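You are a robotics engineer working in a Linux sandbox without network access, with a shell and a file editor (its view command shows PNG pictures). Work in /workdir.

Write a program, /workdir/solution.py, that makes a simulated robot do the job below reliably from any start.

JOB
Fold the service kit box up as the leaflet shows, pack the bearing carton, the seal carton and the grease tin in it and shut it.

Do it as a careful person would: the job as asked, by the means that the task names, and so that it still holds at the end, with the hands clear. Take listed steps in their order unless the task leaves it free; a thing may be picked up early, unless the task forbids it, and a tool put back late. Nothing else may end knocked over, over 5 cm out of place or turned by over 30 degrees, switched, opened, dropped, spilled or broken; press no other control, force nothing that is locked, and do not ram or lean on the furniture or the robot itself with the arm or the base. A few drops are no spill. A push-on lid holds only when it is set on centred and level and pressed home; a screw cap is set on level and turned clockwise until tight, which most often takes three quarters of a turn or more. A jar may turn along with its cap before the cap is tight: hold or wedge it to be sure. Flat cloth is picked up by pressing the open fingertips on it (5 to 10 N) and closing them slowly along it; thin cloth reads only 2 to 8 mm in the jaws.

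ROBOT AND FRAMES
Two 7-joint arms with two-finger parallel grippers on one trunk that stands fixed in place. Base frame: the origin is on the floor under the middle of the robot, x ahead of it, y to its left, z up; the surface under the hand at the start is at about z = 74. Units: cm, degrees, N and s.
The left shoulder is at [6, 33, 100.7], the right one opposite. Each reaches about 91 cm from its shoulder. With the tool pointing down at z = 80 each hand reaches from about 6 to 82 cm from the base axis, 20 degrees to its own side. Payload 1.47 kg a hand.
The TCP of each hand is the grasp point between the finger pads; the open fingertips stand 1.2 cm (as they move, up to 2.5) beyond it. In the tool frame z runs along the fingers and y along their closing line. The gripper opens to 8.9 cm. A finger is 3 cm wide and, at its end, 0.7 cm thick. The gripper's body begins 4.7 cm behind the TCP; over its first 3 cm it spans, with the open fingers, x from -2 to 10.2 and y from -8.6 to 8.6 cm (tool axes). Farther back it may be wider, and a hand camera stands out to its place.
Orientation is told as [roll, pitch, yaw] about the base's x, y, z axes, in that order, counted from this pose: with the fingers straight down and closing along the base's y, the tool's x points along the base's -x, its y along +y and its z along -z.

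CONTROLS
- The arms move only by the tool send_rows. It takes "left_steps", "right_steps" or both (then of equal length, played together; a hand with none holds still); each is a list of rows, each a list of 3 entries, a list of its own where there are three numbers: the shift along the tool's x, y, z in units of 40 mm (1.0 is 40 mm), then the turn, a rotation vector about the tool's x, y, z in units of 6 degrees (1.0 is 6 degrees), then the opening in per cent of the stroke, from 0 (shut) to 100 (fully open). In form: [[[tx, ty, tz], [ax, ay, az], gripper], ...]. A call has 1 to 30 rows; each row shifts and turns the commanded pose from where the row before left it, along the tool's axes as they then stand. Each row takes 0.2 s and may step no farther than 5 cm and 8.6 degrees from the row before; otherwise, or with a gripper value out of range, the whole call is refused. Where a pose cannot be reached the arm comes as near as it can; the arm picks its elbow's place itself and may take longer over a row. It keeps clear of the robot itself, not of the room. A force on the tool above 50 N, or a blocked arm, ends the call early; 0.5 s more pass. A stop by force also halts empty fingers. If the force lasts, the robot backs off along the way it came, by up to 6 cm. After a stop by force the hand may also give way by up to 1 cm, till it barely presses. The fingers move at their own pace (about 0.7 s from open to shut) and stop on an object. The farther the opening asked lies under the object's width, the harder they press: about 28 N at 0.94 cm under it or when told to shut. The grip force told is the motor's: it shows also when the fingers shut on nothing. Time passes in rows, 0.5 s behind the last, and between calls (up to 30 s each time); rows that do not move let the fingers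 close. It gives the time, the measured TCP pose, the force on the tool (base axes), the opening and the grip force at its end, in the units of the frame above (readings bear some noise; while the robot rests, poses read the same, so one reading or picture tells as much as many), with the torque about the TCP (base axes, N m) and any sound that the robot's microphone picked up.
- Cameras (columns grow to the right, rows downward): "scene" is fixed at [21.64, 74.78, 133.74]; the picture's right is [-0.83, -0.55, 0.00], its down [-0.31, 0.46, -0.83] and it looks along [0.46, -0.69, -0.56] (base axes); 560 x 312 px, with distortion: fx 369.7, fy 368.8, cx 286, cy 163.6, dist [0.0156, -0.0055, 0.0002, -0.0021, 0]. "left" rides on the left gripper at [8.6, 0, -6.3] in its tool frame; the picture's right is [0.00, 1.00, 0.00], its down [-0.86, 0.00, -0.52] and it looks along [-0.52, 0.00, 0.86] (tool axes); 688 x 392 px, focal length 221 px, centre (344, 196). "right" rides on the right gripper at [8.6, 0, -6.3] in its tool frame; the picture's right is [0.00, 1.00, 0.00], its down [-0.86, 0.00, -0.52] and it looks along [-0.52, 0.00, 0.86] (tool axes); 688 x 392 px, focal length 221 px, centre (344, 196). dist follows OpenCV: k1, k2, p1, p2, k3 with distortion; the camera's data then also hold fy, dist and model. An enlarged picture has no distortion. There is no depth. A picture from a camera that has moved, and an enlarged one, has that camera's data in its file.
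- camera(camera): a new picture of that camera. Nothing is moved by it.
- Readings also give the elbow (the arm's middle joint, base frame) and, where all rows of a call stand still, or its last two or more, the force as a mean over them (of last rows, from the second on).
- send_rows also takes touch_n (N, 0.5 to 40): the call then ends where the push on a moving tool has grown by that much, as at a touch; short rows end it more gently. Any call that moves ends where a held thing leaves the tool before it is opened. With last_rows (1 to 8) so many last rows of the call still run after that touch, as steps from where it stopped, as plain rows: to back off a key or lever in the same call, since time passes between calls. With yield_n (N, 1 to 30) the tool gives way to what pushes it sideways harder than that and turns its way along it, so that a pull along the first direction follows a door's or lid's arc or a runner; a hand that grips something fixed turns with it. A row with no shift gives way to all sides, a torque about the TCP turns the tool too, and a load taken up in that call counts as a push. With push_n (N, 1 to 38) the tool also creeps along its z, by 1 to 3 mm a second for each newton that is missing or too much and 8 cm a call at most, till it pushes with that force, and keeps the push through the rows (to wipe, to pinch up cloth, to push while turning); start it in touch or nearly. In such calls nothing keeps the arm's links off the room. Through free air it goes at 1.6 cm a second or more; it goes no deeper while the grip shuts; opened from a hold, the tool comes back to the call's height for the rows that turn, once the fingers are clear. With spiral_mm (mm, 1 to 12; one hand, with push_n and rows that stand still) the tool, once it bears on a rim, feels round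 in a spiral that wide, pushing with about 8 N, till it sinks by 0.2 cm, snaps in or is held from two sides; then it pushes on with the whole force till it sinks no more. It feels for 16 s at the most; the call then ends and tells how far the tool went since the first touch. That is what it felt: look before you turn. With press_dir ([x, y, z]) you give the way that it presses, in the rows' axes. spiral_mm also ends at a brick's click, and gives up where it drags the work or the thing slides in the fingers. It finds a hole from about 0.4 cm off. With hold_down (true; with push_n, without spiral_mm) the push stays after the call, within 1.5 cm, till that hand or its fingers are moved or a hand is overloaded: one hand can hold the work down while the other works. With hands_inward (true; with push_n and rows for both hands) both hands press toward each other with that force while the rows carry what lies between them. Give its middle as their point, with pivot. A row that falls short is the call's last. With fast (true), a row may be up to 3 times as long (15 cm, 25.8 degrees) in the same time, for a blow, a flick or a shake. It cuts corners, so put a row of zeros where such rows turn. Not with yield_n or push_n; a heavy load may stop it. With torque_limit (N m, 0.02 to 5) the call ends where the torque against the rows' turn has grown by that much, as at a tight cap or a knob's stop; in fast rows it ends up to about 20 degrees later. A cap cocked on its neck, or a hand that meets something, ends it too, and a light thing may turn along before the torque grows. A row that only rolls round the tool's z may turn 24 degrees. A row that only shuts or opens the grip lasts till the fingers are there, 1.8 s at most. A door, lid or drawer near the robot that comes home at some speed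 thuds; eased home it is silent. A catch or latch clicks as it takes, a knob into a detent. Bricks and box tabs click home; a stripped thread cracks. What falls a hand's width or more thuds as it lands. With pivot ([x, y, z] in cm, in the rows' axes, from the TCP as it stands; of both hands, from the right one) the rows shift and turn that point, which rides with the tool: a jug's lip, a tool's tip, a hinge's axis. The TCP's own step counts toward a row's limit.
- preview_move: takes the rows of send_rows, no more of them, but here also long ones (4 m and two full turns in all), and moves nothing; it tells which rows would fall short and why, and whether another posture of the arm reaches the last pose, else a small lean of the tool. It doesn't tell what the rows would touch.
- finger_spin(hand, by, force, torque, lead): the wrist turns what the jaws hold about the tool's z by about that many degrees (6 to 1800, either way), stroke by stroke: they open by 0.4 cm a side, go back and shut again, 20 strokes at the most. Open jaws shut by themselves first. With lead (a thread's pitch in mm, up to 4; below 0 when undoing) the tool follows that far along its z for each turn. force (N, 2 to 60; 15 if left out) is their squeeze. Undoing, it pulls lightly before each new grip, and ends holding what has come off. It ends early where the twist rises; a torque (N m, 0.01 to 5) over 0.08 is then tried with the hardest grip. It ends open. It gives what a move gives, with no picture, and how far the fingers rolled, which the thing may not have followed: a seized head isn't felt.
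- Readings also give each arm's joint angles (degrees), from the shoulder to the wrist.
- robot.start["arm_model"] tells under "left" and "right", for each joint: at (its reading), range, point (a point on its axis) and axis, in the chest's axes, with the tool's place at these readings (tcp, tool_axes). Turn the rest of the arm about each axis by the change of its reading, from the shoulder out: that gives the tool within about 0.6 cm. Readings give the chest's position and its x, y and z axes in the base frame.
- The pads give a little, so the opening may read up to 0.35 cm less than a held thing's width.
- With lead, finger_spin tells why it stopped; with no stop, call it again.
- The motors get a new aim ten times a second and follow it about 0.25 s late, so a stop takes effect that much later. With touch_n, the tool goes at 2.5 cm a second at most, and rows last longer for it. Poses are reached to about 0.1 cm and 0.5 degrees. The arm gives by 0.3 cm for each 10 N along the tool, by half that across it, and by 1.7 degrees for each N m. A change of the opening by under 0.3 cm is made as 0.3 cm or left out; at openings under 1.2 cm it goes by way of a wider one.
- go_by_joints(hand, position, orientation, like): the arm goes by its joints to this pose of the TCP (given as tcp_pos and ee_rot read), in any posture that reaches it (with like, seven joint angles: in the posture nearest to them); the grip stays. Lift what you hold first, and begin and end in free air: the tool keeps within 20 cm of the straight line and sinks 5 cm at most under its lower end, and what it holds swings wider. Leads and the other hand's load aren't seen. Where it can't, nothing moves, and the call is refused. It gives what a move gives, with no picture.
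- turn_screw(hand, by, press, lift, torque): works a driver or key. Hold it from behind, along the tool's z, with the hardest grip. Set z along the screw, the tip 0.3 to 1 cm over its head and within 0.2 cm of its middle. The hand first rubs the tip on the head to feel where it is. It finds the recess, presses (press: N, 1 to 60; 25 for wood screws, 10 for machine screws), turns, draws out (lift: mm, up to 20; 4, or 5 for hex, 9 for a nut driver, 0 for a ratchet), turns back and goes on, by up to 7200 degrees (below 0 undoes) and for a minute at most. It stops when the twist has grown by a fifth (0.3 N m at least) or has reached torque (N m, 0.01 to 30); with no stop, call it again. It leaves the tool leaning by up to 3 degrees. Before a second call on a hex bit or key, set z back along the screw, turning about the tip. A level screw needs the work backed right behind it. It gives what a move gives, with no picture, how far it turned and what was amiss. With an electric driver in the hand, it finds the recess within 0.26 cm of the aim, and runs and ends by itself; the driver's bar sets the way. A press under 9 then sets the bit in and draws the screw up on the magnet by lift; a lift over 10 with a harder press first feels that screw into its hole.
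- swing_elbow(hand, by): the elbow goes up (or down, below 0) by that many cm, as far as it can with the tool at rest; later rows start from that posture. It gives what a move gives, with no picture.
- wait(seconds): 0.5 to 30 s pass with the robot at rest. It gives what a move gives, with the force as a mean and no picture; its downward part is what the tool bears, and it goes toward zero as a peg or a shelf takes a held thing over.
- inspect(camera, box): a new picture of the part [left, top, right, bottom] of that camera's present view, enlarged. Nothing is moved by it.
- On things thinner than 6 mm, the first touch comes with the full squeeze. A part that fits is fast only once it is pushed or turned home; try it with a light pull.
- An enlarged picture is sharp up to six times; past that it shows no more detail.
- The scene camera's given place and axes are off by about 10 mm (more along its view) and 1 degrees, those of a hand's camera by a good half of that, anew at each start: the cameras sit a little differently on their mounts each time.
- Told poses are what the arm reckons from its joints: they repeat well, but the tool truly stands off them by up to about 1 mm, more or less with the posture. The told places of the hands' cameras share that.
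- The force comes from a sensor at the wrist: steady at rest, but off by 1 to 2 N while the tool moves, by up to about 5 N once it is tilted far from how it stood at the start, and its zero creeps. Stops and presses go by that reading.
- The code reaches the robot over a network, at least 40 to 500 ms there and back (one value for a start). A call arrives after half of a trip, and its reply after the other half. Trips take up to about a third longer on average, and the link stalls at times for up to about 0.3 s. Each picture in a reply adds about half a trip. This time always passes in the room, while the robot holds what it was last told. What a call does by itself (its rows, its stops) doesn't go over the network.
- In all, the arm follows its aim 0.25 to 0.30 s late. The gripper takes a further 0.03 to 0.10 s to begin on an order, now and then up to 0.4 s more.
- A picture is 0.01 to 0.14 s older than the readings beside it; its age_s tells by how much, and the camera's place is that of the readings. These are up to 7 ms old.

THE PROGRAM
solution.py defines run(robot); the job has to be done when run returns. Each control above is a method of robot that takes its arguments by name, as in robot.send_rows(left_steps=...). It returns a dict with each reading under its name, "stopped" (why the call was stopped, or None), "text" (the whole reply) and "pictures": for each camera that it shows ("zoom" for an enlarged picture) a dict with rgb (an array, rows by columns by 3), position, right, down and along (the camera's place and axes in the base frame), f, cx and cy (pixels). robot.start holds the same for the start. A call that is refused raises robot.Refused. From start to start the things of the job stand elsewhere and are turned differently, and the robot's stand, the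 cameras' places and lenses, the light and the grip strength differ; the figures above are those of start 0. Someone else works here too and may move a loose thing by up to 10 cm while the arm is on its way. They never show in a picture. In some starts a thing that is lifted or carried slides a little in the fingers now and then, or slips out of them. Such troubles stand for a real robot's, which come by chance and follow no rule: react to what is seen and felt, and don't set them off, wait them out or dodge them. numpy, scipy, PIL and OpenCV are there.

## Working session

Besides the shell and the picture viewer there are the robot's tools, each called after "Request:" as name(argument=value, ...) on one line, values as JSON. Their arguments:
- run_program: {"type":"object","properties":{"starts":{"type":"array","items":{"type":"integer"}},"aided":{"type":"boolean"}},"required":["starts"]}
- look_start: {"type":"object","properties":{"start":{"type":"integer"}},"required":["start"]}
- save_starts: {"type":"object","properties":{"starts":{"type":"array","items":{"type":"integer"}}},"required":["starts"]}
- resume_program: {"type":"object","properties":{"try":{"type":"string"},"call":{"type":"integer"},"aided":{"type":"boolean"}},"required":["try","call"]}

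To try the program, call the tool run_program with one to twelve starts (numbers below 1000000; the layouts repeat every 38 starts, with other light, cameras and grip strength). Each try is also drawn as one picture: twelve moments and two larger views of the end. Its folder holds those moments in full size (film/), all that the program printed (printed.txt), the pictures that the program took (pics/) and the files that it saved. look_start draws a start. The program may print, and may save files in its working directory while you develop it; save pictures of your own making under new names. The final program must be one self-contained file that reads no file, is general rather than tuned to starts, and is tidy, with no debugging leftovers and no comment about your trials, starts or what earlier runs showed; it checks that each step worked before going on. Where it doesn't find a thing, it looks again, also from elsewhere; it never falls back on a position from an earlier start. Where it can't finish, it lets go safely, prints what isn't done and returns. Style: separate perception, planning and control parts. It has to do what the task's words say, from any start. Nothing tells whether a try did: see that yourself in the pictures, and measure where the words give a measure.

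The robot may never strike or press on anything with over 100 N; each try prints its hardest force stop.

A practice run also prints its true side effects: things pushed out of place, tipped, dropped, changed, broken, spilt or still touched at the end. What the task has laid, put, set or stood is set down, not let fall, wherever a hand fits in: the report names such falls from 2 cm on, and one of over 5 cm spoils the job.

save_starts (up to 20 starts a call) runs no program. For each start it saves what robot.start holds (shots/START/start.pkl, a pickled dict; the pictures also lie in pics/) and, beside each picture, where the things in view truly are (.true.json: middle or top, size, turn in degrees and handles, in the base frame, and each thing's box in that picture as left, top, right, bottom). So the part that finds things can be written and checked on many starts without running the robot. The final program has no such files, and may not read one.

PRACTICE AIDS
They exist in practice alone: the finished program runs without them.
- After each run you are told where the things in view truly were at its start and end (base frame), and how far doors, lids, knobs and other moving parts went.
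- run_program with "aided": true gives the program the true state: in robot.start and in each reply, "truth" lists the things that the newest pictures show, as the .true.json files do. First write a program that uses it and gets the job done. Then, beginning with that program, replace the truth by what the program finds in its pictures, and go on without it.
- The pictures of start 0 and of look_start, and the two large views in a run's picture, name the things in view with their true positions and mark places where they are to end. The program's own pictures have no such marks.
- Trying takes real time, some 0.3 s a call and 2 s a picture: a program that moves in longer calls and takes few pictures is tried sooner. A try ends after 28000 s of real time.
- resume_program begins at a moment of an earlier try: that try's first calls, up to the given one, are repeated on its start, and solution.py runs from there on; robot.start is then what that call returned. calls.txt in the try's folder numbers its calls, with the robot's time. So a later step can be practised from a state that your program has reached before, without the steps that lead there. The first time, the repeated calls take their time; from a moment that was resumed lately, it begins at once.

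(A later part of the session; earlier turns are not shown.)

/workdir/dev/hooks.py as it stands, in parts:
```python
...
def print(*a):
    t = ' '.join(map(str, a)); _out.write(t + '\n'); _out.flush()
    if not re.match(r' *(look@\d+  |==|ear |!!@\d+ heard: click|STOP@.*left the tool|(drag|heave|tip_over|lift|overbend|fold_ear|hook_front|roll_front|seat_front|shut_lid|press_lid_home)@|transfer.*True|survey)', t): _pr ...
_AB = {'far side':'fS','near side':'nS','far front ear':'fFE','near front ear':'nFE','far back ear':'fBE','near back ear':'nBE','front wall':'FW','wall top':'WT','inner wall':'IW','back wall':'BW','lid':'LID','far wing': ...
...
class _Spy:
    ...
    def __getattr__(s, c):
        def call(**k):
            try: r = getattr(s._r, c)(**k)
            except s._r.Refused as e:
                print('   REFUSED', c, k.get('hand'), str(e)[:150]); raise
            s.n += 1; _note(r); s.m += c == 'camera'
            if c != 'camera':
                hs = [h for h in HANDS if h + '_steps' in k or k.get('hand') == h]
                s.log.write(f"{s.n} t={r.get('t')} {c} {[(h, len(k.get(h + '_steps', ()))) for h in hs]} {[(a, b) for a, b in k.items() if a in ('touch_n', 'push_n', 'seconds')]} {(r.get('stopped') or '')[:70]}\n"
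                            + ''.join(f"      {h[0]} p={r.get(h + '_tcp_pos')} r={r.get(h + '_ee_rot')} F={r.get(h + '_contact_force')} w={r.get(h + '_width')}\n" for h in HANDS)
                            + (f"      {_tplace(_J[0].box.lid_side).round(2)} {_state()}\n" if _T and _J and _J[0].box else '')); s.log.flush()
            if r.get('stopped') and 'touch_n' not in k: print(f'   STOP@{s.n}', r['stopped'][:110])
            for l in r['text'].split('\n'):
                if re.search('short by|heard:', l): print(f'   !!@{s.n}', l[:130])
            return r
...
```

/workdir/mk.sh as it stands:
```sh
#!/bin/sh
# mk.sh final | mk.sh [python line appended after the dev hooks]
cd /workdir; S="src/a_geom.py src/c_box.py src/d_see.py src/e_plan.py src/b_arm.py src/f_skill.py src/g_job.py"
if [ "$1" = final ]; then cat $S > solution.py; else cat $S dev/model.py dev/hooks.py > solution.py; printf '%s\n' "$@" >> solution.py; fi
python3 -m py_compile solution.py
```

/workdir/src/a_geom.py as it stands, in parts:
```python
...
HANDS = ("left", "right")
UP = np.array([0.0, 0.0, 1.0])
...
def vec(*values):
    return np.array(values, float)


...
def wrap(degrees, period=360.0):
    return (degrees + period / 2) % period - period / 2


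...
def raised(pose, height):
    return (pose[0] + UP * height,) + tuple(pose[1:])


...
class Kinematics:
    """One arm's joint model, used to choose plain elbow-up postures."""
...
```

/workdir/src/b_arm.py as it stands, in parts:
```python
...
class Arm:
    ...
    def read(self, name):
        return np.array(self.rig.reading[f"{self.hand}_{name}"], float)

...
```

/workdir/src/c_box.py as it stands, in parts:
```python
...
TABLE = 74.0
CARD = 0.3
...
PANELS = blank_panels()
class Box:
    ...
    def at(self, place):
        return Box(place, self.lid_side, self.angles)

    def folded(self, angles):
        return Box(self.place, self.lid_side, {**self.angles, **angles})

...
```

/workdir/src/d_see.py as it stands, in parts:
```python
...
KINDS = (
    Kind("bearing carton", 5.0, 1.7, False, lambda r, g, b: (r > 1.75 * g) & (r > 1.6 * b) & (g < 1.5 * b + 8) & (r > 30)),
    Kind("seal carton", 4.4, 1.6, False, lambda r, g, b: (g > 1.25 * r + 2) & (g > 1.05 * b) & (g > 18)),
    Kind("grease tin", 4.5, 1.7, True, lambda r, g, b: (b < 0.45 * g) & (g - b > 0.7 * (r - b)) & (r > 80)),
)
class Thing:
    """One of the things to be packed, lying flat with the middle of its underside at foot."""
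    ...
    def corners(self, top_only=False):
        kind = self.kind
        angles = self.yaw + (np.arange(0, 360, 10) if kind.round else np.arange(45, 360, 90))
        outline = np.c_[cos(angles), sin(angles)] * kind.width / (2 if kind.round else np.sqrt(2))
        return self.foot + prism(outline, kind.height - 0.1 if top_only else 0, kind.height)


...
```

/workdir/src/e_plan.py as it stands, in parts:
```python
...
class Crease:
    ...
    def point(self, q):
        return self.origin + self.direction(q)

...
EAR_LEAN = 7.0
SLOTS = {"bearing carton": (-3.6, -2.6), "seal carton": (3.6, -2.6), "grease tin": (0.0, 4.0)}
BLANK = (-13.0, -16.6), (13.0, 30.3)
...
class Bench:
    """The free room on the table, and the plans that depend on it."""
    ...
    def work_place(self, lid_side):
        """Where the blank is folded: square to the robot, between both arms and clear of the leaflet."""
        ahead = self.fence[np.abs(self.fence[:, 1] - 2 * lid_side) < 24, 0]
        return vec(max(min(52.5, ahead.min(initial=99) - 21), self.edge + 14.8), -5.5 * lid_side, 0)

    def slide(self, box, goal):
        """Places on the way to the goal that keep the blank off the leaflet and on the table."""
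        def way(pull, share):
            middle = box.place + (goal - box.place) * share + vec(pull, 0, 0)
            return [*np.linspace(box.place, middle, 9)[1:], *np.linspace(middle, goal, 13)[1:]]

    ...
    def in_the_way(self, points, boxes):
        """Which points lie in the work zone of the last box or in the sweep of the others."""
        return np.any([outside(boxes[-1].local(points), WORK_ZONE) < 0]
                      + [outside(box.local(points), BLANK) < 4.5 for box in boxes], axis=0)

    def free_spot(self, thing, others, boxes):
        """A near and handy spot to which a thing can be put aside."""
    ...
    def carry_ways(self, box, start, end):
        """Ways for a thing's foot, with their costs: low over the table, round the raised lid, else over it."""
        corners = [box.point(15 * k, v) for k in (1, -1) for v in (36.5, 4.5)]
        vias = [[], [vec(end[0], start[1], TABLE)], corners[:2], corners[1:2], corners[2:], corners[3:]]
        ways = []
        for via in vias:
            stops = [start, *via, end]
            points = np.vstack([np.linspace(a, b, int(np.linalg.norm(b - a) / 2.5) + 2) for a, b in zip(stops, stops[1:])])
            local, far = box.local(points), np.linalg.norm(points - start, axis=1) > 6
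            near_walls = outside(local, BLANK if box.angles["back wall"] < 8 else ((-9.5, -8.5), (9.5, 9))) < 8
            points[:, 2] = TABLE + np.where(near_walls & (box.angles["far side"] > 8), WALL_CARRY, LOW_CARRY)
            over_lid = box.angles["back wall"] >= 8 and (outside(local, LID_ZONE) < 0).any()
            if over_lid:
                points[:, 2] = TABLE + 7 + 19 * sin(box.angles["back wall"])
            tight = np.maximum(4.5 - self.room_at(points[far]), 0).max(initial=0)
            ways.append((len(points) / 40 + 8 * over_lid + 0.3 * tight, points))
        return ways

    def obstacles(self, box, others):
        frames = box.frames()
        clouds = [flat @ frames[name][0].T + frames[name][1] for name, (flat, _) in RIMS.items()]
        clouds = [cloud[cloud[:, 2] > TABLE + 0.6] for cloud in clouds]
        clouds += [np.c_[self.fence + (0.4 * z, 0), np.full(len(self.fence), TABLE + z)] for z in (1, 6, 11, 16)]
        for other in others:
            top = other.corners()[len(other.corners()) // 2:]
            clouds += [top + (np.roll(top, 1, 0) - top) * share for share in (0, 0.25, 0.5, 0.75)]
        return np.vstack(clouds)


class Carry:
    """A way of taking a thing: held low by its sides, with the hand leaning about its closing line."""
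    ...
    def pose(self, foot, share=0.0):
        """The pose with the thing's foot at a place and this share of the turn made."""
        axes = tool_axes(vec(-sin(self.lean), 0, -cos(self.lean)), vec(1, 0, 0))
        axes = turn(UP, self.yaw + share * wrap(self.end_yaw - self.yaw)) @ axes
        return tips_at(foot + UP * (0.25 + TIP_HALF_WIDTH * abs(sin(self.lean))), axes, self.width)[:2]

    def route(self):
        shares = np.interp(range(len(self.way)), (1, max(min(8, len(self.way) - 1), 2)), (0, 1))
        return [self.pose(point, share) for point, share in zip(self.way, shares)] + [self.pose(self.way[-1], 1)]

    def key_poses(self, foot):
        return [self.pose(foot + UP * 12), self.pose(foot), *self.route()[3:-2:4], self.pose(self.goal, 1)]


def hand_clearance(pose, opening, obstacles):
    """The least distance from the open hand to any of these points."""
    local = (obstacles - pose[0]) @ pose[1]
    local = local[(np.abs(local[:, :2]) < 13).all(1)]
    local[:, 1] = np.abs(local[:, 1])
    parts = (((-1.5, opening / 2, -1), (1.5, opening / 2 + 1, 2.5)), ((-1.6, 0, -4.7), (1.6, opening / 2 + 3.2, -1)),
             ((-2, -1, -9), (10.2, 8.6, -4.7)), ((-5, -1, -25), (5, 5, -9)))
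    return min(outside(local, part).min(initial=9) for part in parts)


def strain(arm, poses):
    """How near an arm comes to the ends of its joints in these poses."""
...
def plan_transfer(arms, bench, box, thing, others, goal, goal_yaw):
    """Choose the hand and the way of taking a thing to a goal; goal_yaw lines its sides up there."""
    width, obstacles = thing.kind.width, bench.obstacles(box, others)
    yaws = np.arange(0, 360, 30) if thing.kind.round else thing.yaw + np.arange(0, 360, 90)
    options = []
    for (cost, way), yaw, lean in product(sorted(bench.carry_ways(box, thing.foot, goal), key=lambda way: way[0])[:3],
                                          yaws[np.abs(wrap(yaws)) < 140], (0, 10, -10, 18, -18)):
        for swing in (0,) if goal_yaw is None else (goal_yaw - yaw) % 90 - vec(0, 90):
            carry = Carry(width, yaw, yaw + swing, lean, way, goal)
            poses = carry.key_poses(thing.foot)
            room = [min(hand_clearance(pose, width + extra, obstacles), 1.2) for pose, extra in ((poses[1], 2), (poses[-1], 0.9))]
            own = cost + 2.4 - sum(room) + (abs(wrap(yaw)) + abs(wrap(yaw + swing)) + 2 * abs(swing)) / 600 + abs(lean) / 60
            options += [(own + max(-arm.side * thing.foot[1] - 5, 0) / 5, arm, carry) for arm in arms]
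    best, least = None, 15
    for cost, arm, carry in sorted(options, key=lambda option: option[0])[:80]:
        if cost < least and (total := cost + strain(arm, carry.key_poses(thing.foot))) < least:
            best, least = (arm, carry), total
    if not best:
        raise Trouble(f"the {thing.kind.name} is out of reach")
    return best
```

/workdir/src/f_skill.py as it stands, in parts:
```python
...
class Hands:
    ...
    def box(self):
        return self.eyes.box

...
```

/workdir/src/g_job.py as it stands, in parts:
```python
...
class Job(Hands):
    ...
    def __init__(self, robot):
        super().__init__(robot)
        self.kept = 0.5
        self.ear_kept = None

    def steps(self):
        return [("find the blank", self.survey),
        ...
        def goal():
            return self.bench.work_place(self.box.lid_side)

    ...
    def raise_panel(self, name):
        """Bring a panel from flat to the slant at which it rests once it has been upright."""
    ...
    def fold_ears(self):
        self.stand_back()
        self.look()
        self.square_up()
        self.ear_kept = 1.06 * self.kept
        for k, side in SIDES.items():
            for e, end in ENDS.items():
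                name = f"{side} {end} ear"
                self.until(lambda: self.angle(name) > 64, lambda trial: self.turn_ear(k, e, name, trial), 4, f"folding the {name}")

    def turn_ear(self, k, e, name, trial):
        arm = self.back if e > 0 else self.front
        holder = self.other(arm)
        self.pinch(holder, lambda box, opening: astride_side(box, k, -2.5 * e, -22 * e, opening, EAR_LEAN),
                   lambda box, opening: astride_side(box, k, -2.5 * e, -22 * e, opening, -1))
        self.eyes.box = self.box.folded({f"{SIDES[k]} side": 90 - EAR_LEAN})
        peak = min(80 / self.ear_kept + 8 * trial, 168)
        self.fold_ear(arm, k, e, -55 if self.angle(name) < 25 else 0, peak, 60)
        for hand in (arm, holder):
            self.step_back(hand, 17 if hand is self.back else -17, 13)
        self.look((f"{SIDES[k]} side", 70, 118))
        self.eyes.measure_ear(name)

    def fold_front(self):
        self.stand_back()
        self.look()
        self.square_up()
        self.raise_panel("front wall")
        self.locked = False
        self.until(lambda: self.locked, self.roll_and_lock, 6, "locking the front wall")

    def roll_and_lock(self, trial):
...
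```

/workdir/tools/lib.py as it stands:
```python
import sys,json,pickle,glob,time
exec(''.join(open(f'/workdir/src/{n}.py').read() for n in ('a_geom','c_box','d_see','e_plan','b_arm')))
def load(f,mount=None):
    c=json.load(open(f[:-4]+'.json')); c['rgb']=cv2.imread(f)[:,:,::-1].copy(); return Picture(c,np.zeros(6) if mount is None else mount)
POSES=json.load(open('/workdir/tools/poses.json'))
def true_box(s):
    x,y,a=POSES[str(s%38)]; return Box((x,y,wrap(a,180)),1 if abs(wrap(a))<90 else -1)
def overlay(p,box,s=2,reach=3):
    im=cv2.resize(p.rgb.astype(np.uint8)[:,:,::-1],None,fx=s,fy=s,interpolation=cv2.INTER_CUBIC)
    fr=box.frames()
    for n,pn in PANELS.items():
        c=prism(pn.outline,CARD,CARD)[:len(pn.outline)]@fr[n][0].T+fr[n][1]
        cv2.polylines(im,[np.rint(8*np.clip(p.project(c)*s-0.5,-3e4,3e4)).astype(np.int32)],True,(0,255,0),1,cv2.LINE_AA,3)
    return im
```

```bash
cd /workdir && cat > /tmp/t15.py <<'E'
exec(open('/workdir/tools/lib.py').read())
from multiprocessing import Pool
from types import SimpleNamespace as NS
def one(s):
    st=pickle.load(open(f'/workdir/shots/{s}/start.pkl','rb'))
    arms=[NS(hand=h,side=1 if h=='left' else -1,model=Kinematics(st['arm_model'][h],np.array(st['chest position']),st['chest axes'])) for h in HANDS]
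    T={}
    for f in glob.glob(f'/workdir/shots/{s}/pics/*.true.json'):
        t=json.load(open(f))
        for x in (t if isinstance(t,list) else t['things']): T[x['name']]=x
    things={k.name:Thing(k,(*T[k.name]['centre'][:2],TABLE),T[k.name]['yaw']) for k in KINDS if k.name in T}
    src={23:'062_start23',24:'062_start23',15:'062_start15'}.get(s) or ('062_start0' if s in (0,2,3,4,8,16,20,21,25,28,30) else '062_start26' if s in (7,9,26,27,29,35,36) else '062_start10')
    clear,edge=pickle.load(open(f'/workdir/runs/{src}/table.pkl','rb'))
    bench=Bench(clear,edge); box=true_box(s); goal=bench.work_place(box.lid_side)
    boxes=[box]+[box.at(p) for p in bench.slide(box,goal)]; out=f'{s} x={goal[0]:.0f}'
    def plan(box,t,g,gy):
        t0=time.time()
        try: arm,c=plan_transfer(arms,bench,box,t,[o for o in things.values() if o is not t],g,gy)
        except Trouble as e: return f' [{t.kind.name[0]} {t.foot[:2].round()} FAIL]'
        return f' [{t.kind.name[0]}{t.foot[0]:.0f},{t.foot[1]:.0f}{">%d,%d"%tuple(g[:2]) if gy is None else ""} {arm.hand[0]} {wrap(c.yaw):.0f}>{wrap(c.end_yaw):.0f} L{c.lean} n{len(c.way)} z{c.way[:,2].max()-TABLE:.0f} s{strain(arm,c.key_poses(t.foot)):.1f}]'
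    for t in things.values():
        if bench.in_the_way(t.foot,boxes):
            try: g=bench.free_spot(t,[o for o in things.values() if o is not t],boxes)
            except Trouble: out+=' NOROOM'; continue
            out+=plan(box,t,g,None); t.foot=g
    b=box.at(goal).folded({'far side':90,'near side':90,'front wall':90,'wall top':90,'inner wall':90,'back wall':28,'far wing':90,'near wing':90,'flap':50,**{n:90 for n in PANELS if 'ear' in n.split()}})
    out+=' ||'
    for t in things.values():
        g=b.point(*SLOTS[t.kind.name],CARD); out+=plan(b,t,g,0); t.foot=g; t.yaw=0
    return out
t0=time.time()
with Pool(8) as p: print('\n'.join(p.map(one,list(map(int,sys.argv[1:])) or range(38))))
print(time.time()-t0)
E
nproc; OMP_NUM_THREADS=1 python3 /tmp/t15.py
```

```text
2
0 x=55 [b74,-20>66,-44 r -1>-1 L0 n12 z3 s0.0] || [b66,-44 r -1>0 L0 n17 z5 s0.0] [s60,-34 r 15>0 L0 n12 z5 s0.0] [g66,47 l -90>-90 L0 n30 z5 s0.0]
1 x=50 [b60,-13>52,-36 r 21>21 L0 n11 z3 s0.0] [s62,-33>64,-36 r -41>-41 L0 n3 z3 s0.0] || [b52,-36 r 21>0 L0 n13 z5 s0.0] [s64,-36 r 49>90 L0 n13 z5 s0.0] [g58,42 l -90>-90 L0 n29 z5 s0.0]
2 x=55 [s64,-29>66,-40 r -19>-19 L0 n6 z3 s0.0] || [b56,-35 r -24>0 L0 n12 z5 s0.0] [s66,-40 r -19>0 L0 n15 z5 s0.0] [g58,38 l -90>-90 L0 n29 z5 s0.0]
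3 x=55 [g57,16>56,36 l 0>0 L0 n9 z3 s0.0] || [b46,-44 r -9>0 L0 n16 z5 s0.0] [s54,-41 r 15>0 L0 n15 z5 s0.0] [g56,36 l -90>-90 L0 n30 z5 s0.0]
4 x=55 [b73,-5>66,-36 r -17>-17 L-10 n14 z3 s0.0] [s71,-21>54,-36 r 33>33 L0 n11 z3 s0.0] [g73,6>66,46 l 0>0 L-10 n18 z3 s0.0] || [b66,-36 r -17>0 L0 n27 z5 s0.0] [s54,-36 r 33>0 L0 n29 z5 s0.0] [g66,46 l 90>90 L0 n20 z5 s0.0]
5 x=50 [g61,26>60,36 l 0>0 L0 n5 z3 s0.0] || [b74,-19 r -101>-90 L0 n13 z5 s0.0] [s47,-47 r -31>0 L0 n17 z5 s0.0] [g60,36 l -90>-90 L0 n26 z5 s0.0]
6 x=50 || [b70,-46 r 12>0 L0 n31 z5 s0.0] [s42,-38 r 30>0 L0 n32 z5 s0.0] [g70,29 l 120>90 L0 n15 z5 s0.0]
7 x=52 [b62,-25>62,-36 r 40>40 L0 n6 z3 s0.0] [s53,-23>50,-36 r -39>-39 L0 n7 z3 s0.0] [g60,34>62,36 l 0>0 L0 n3 z3 s0.0] || [b62,-36 r -50>-90 L0 n14 z5 s0.0] [s50,-36 r 51>90 L0 n13 z5 s0.0] [g62,36 l -90>-90 L0 n26 z5 s0.0]
8 x=55 [s48,-2>48,-36 r 27>27 L0 n15 z3 s0.0] || [b63,-34 r 1>0 L0 n13 z5 s0.0] [s48,-36 r 27>0 L0 n13 z5 s0.0] [g60,35 l -90>-90 L-10 n28 z5 s0.0]
9 x=52 [s46,-27>38,-38 r -77>-77 L0 n7 z3 s0.0] [g69,13>66,36 l 0>0 L-18 n11 z3 s0.0] || [b48,-34 r -15>0 L0 n12 z5 s0.0] [s38,-38 r 13>0 L0 n15 z5 s0.0] [g66,36 l -90>-90 L0 n24 z5 s0.0]
10 x=50 [s54,-29>54,-36 r 19>19 L0 n4 z3 s0.0] || [b69,-24 r 27>0 L0 n28 z5 s0.0] [s54,-36 r 19>0 L0 n27 z5 s0.0] [g58,39 l 90>90 L0 n17 z5 s0.0]
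11 x=50 [g58,26>58,36 l 0>0 L0 n5 z3 s0.0] || [b77,-42 r -22>0 L-10 n20 z5 s0.0] [s53,-41 r -49>-90 L0 n15 z5 s0.0] [g58,36 l -90>-90 L0 n27 z5 s0.0]
12 x=50 || [b56,-36 r 26>0 L0 n13 z5 s0.0] [s42,-35 r 13>0 L0 n13 z5 s0.0] [g67,34 l -90>-90 L0 n24 z5 s0.0]
13 x=50 || [b74,-27 r 21>0 L0 n29 z5 s0.0] [s54,-40 r -50>-90 L0 n28 z5 s0.0] [g68,38 l 90>90 L0 n18 z5 s0.0]
14 x=50 [g57,26>56,36 l 0>0 L0 n5 z3 s0.0] || [b50,-36 r 23>0 L0 n31 z5 s0.0] [s76,-26 r 5>0 L0 n27 z5 s0.0] [g56,36 l 90>90 L0 n15 z5 s0.0]
15 x=43 || [b43,-38 r 25>0 L0 n14 z5 s0.0] [s57,-36 r -19>0 L0 n13 z5 s0.0] [g60,35 l -90>-90 L0 n24 z5 s0.0]
16 x=55 [b68,-30>66,-36 r -3>-3 L0 n4 z3 s0.0] [s46,-32>48,-36 r 25>25 L0 n3 z3 s0.0] [g62,30>62,36 l 0>0 L0 n4 z3 s0.0] || [b66,-36 r -3>0 L0 n27 z5 s0.0] [s48,-36 r 25>0 L0 n32 z5 s0.0] [g62,36 l 90>90 L0 n16 z5 s0.0]
17 x=50 [s46,-31>46,-36 r -45>-45 L0 n3 z3 s0.0] [g49,29>48,36 l 0>0 L0 n4 z3 s0.0] || [b74,-28 r -45>-90 L0 n15 z5 s0.0] [s46,-36 r -45>-90 L0 n13 z5 s0.0] [g48,36 l -90>-90 L0 n31 z5 s0.0]
18 x=50 [b69,-25>58,-44 r -38>-38 L0 n10 z3 s0.0] || [b58,-44 r 52>90 L0 n30 z5 s0.0] [s66,-37 r -54>-90 L0 n24 z5 s0.0] [g61,38 l 90>90 L0 n17 z5 s0.0]
19 x=50 [s59,-23>48,-36 r -9>-9 L0 n8 z3 s0.0] || [b59,-34 r 52>90 L0 n13 z5 s0.0] [s48,-36 r -9>0 L0 n13 z5 s0.0] [g79,29 l 60>90 L-18 n29 z5 s0.0]
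20 x=55 [b64,-22>64,-36 r 31>31 L0 n7 z3 s0.0] || [b64,-36 r 31>0 L0 n14 z5 s0.0] [s50,-38 r 16>0 L0 n14 z5 s0.0] [g64,40 l -90>-90 L-10 n28 z5 s0.0]
21 x=55 [b67,-28>66,-36 r -10>-10 L0 n5 z3 s0.0] [s48,-31>48,-36 r -39>-39 L0 n4 z3 s0.0] [g71,28>66,36 l 0>0 L0 n5 z3 s0.0] || [b66,-36 r -10>0 L0 n14 z5 s0.0] [s48,-36 r 51>90 L0 n13 z5 s0.0] [g66,36 l -90>-90 L0 n26 z5 s0.0]
22 x=50 [b56,-22>58,-36 r 39>39 L0 n7 z3 s0.0] || [b58,-36 r -51>-90 L0 n14 z5 s0.0] [s47,-34 r 28>0 L0 n12 z5 s0.0] [g58,45 l -90>-90 L0 n30 z5 s0.0]
23 x=42 [b56,-33>56,-36 r -18>-18 L0 n3 z3 s0.0] [s27,-21>36,-38 r -14>-14 L18 n9 z3 s0.0] [g29,28>36,36 l 0>0 L18 n6 z3 s0.0] || [b56,-36 r -18>0 L0 n27 z5 s0.0] [s36,-38 r -14>0 L0 n31 z5 s0.0] [g36,36 l 90>90 L0 n16 z5 s0.0]
24 x=42 [g33,29>36,36 l 0>0 L10 n5 z3 s0.0] || [b62,-32 r -7>0 L0 n15 z5 s0.0] [s46,-34 r -4>0 L0 n12 z5 s0.0] [g36,36 l -90>-90 L0 n32 z5 s0.0]
25 x=55 [g62,28>62,36 l 0>0 L0 n5 z3 s0.0] || [b74,-35 r 27>0 L0 n15 z5 s0.0] [s60,-34 r 48>90 L0 n12 z5 s0.0] [g62,36 l -90>-90 L-10 n27 z5 s0.0]
26 x=52 [b68,-29>66,-36 r -10>-10 L0 n4 z3 s0.0] [g65,-11>56,-40 r 0>0 L0 n14 z3 s0.0] || [b66,-36 r -10>0 L0 n15 z5 s0.0] [s43,-44 r -15>0 L0 n17 z5 s0.0] [g56,-40 r -90>-90 L0 n17 z5 s0.0]
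27 x=52 [b66,-27>66,-36 r 30>30 L0 n5 z3 s0.0] [g64,19>64,36 l 0>0 L0 n8 z3 s0.0] || [b66,-36 r 30>0 L0 n15 z5 s0.0] [s45,-35 r 6>0 L0 n13 z5 s0.0] [g64,36 l -90>-90 L0 n26 z5 s0.0]
28 x=55 [s55,-39>56,-48 r -39>-39 L0 n5 z3 s0.0] [g62,27>62,36 l 0>0 L0 n5 z3 s0.0] || [b67,-44 r -50>-90 L0 n30 z5 s0.0] [s56,-48 r 51>90 L-10 n31 z5 s0.0] [g62,36 l 90>90 L0 n16 z5 s0.0]
29 x=52 [b56,-27>56,-36 r 25>25 L0 n5 z3 s0.0] || [b56,-36 r 25>0 L0 n13 z5 s0.0] [s38,-36 r -53>-90 L0 n15 z5 s0.0] [g47,40 l -90>-90 L0 n29 z5 s0.0]
30 x=55 || [b73,-44 r -23>0 L0 n30 z5 s0.0] [s61,-49 r -49>-90 L10 n31 z5 s0.0] [g78,18 l 0>-90 L-10 n13 z5 s0.0]
31 x=50 [b51,-30>50,-36 r -39>-39 L0 n4 z3 s0.0] [s64,-24>64,-36 r -39>-39 L0 n6 z3 s0.0] || [b50,-36 r 51>90 L0 n13 z5 s0.0] [s64,-36 r 51>90 L0 n13 z5 s0.0] [g46,36 l -90>-90 L0 n31 z5 s0.0]
32 x=50 [s61,-28>60,-36 r -36>-36 L0 n5 z3 s0.0] || [b70,-36 r 9>0 L0 n16 z5 s0.0] [s60,-36 r 54>90 L0 n13 z5 s0.0] [g52,42 l -90>-90 L0 n30 z5 s0.0]
33 x=50 || [b49,-34 r 24>0 L0 n12 z5 s0.0] [s59,-47 r -4>0 L0 n17 z5 s0.0] [g74,27 l -30>-90 L0 n27 z5 s0.0]
34 x=50 [b68,-30>66,-36 r 12>12 L0 n4 z3 s0.0] [g53,32>52,36 l 0>0 L0 n3 z3 s0.0] || [b66,-36 r 12>0 L0 n25 z5 s0.0] [s54,-47 r -6>0 L0 n30 z5 s0.0] [g52,36 l 90>90 L0 n15 z5 s0.0]
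35 x=52 [g59,30>58,36 l 0>0 L0 n4 z3 s0.0] || [b40,-48 r 47>90 L0 n18 z5 s0.0] [s70,-40 r -53>-90 L0 n15 z5 s0.0] [g58,36 l -90>-90 L0 n27 z5 s0.0]
36 x=52 [g39,19>38,36 l 0>0 L0 n8 z3 s0.0] || [b66,-46 r 12>0 L0 n18 z5 s0.0] [s46,-46 r -11>0 L0 n17 z5 s0.0] [g38,36 l -90>-90 L0 n26 z5 s0.0]
37 x=50 [g62,18>62,36 l 0>0 L0 n9 z3 s0.0] || [b72,-48 r -55>-90 L0 n32 z5 s0.0] [s46,-42 r -3>0 L0 n31 z5 s0.0] [g62,36 l 90>90 L0 n16 z5 s0.0]
92.50066566467285
```

```bash
cd /workdir && python3 - <<'E'
p='src/e_plan.py'; s=open(p).read()
s=s.replace("np.c_[self.fence + (0.4 * z, 0),","np.c_[self.fence + (0.6 * z, 0),")
s=s.replace('''        corners = [box.point(15 * k, v) for k in (1, -1) for v in (36.5, 4.5)]
        vias = [[], [vec(end[0], start[1], TABLE)], corners[:2], corners[1:2], corners[2:], corners[3:]]
''','''        vias = [[], [vec(end[0], start[1], TABLE)]]
        for u in (15, -15, 19, -19):
            vias += [[box.point(u, 4.5)], [box.point(u, 36.5), box.point(u, 4.5)]]
''')
s=s.replace('''            ways.append((len(points) / 40 + 8 * over_lid + 0.3 * tight, points))
        return ways''','''            close = max(34 - points[far, 0].min(initial=99), 0)
            ways.append((len(points) / 40 + 8 * over_lid + 0.3 * tight + 0.1 * close, points))
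        return sorted(ways, key=lambda way: way[0])[:4]''')
s=s.replace('''"""Ways for a thing's foot, with their costs:''','''"""The best ways for a thing's foot, with their costs:''')
old=s[s.index("    for (cost, way), yaw, lean in product("):s.index("            options += [(own")]
new='''    for (cost, way), yaw, lean in product(bench.carry_ways(box, thing.foot, goal),
                                          yaws[np.abs(wrap(yaws)) < 140], (0, 10, -10, 18, -18)):
        for swing in (0,) if goal_yaw is None else (goal_yaw - yaw) % 90 - vec(0, 90):
            carry = Carry(width, yaw, yaw + swing, lean, way, goal)
            own = (cost + carry.crowding(thing.foot, obstacles) + abs(lean) / 60
                   + (abs(wrap(yaw)) + abs(wrap(yaw + swing)) + 2 * abs(swing)) / 600)
'''
s=s.replace(old,new)
old=s[s.index("    def route(self):"):s.index("def hand_clearance")]
new='''    def route(self, every=1):
        shares = np.interp(range(len(self.way)), (1, np.clip(len(self.way) - 1, 2, 8)), (0, 1))
        return [self.pose(*stop) for stop in list(zip(self.way, shares))[::every]] + [self.pose(self.way[-1], 1)]

    def key_poses(self, foot):
        return [self.pose(foot + UP * 12), self.pose(foot), *self.route(5)[1:-1], self.pose(self.goal, 1)]

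    def crowding(self, foot, obstacles):
        """How much room the hand lacks at the start, at the goal and on the way."""
        rooms = (hand_clearance(self.pose(foot), self.width + 2, obstacles),
                 hand_clearance(self.pose(self.goal, 1), self.width + 0.9, obstacles),
                 min(hand_clearance(raised(pose, 0.6), self.width, obstacles) for pose in self.route(3)))
        return np.maximum(1.2 - np.array(rooms), 0).sum()


'''
s=s.replace(old,new)
open(p,'w').write(s)
E
sed -i 's/ s{strain(arm,c.key_poses(t.foot)):.1f}\]/ s{strain(arm,c.key_poses(t.foot)):.1f} c{c.crowding(t.foot,bench.obstacles(box,[o for o in things.values() if o is not t])):.1f} x{c.way[:,0].min():.0f}-{c.way[:,0].max():.0f} {time.time()-t0:.0f}s]/' /tmp/t15.py; OMP_NUM_THREADS=1 python3 /tmp/t15.py 0 4 10 15 23 24 28 29 | sed 's/.*||//'
```

```text
 [b66,-44 r -1>0 L0 n17 z5 s0.0 c1.5 x52-66 3s] [s60,-34 r 15>0 L0 n12 z5 s0.0 c1.4 x59-60 3s] [g66,47 l -90>-90 L-18 n32 z5 s0.0 c0.0 x55-74 20s]
 [b66,-36 r -17>0 L0 n27 z5 s0.0 c1.5 x52-70 4s] [s54,-36 r 33>0 L0 n29 z5 s0.0 c1.4 x54-70 3s] [g66,46 l 90>90 L0 n20 z5 s0.0 c0.0 x55-66 4s]
 [b69,-24 r 27>0 L-10 n28 z5 s0.0 c1.5 x47-69 5s] [s54,-36 r 19>0 L-10 n27 z5 s0.0 c1.4 x54-65 5s] [g58,39 l 90>90 L0 n17 z5 s0.0 c0.0 x50-58 7s]
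 [b43,-38 r 25>0 L0 n14 z5 s0.0 c1.5 x39-43 4s] [s57,-36 r -19>0 L0 n13 z5 s0.0 c1.4 x47-57 3s] [g60,35 l -90>-90 L0 n26 z5 s0.0 c0.0 x43-62 10s]
 [b56,-36 r -18>0 L0 n27 z5 s0.0 c1.5 x38-57 1s] [s36,-38 r -14>0 L0 n31 z5 s0.0 c1.4 x36-57 2s] [g36,36 l 90>90 L0 n16 z5 s0.0 c0.0 x36-42 2s]
 [b62,-32 r -7>0 L0 n15 z5 s0.0 c1.5 x38-62 3s] [s46,-34 r -4>0 L0 n12 z5 s0.0 c1.4 x46-46 4s] [g36,36 l 0>0 L0 n32 z5 s0.0 c0.8 x36-57 8s]
 [b67,-44 r 40>0 L-10 n30 z5 s0.0 c1.5 x52-70 15s] [s56,-48 r -39>0 L0 n31 z5 s0.0 c1.4 x56-70 3s] [g62,36 l 90>90 L0 n16 z5 s0.0 c0.0 x55-62 3s]
 [b56,-36 r 25>0 L0 n13 z5 s0.0 c1.5 x48-56 2s] [s38,-36 r -53>-90 L0 n15 z5 s0.0 c1.2 x38-55 3s] [g47,40 l 0>0 L0 n32 z5 s0.0 c0.8 x47-66 12s]
31.064455032348633
```

```bash
cd /workdir && python3 - <<'E'
p='src/e_plan.py'; s=open(p).read()
s=s.replace('{"bearing carton": (-3.6, -2.6), "seal carton": (3.6, -2.6), "grease tin": (0.0, 4.0)}','{"bearing carton": (-3.3, -2.1), "seal carton": (3.6, -2.1), "grease tin": (0.0, 4.3)}')
open(p,'w').write(s)
p='src/g_job.py'; s=open(p).read()
s=s.replace('''        self.ear_kept = None

''','''        self.locked = False

''',1)
s=s.replace("        self.ear_kept = 1.06 * self.kept\n","")
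s=s.replace("80 / self.ear_kept + 8 * trial","75.5 / self.kept + 8 * trial")
s=s.replace('''        self.raise_panel("front wall")
        self.locked = False
''','''        self.raise_panel("front wall")
''')
open(p,'w').write(s)
p='dev/hooks.py'; s=open(p).read()
s=s.replace("""w={r.get(h + '_width')}\\n" for h in HANDS)""","""w={r.get(h + '_width')} j={np.round(r.get(h + '_joint angles', ())).astype(int).tolist()}\\n" for h in HANDS)""")
s=s.replace("transfer.*True","transfer@")
open(p,'w').write(s)
E
grep -n "joint angles" dev/hooks.py | cut -c1-80; cat tools/lg.py; ./mk.sh
```

```text
42:                            + ''.join(f"      {h[0]} p={r.get(h + '_tcp_pos')
# lg.py run first last hand : compact call log
import sys,glob,re
run=sys.argv[1]; d=f'/workdir/runs/{run}' if '_' in run else glob.glob(f'/workdir/runs/{int(run):03d}_*')[0]
a,b=int(sys.argv[2]),int(sys.argv[3]); hs=sys.argv[4] if len(sys.argv)>4 else 'lr'
for e in re.split(r'\n(?=\d)',open(d+'/log.txt').read()):
    L=e.split('\n'); n=int(L[0].split()[0])
    if a<=n<=b:
        h=re.sub(r"[\[\]'(),]|send_rows|t=\S+|eft|ight",'',L[0])
        o=[re.sub(r'[\[\],]','',l.strip()) for l in L[1:3] if l.strip()[:1] in hs]
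        print(' '.join(h.split()),'|',*o,*( [L[3].strip()] if len(L)>3 and 't' in hs else []))
```

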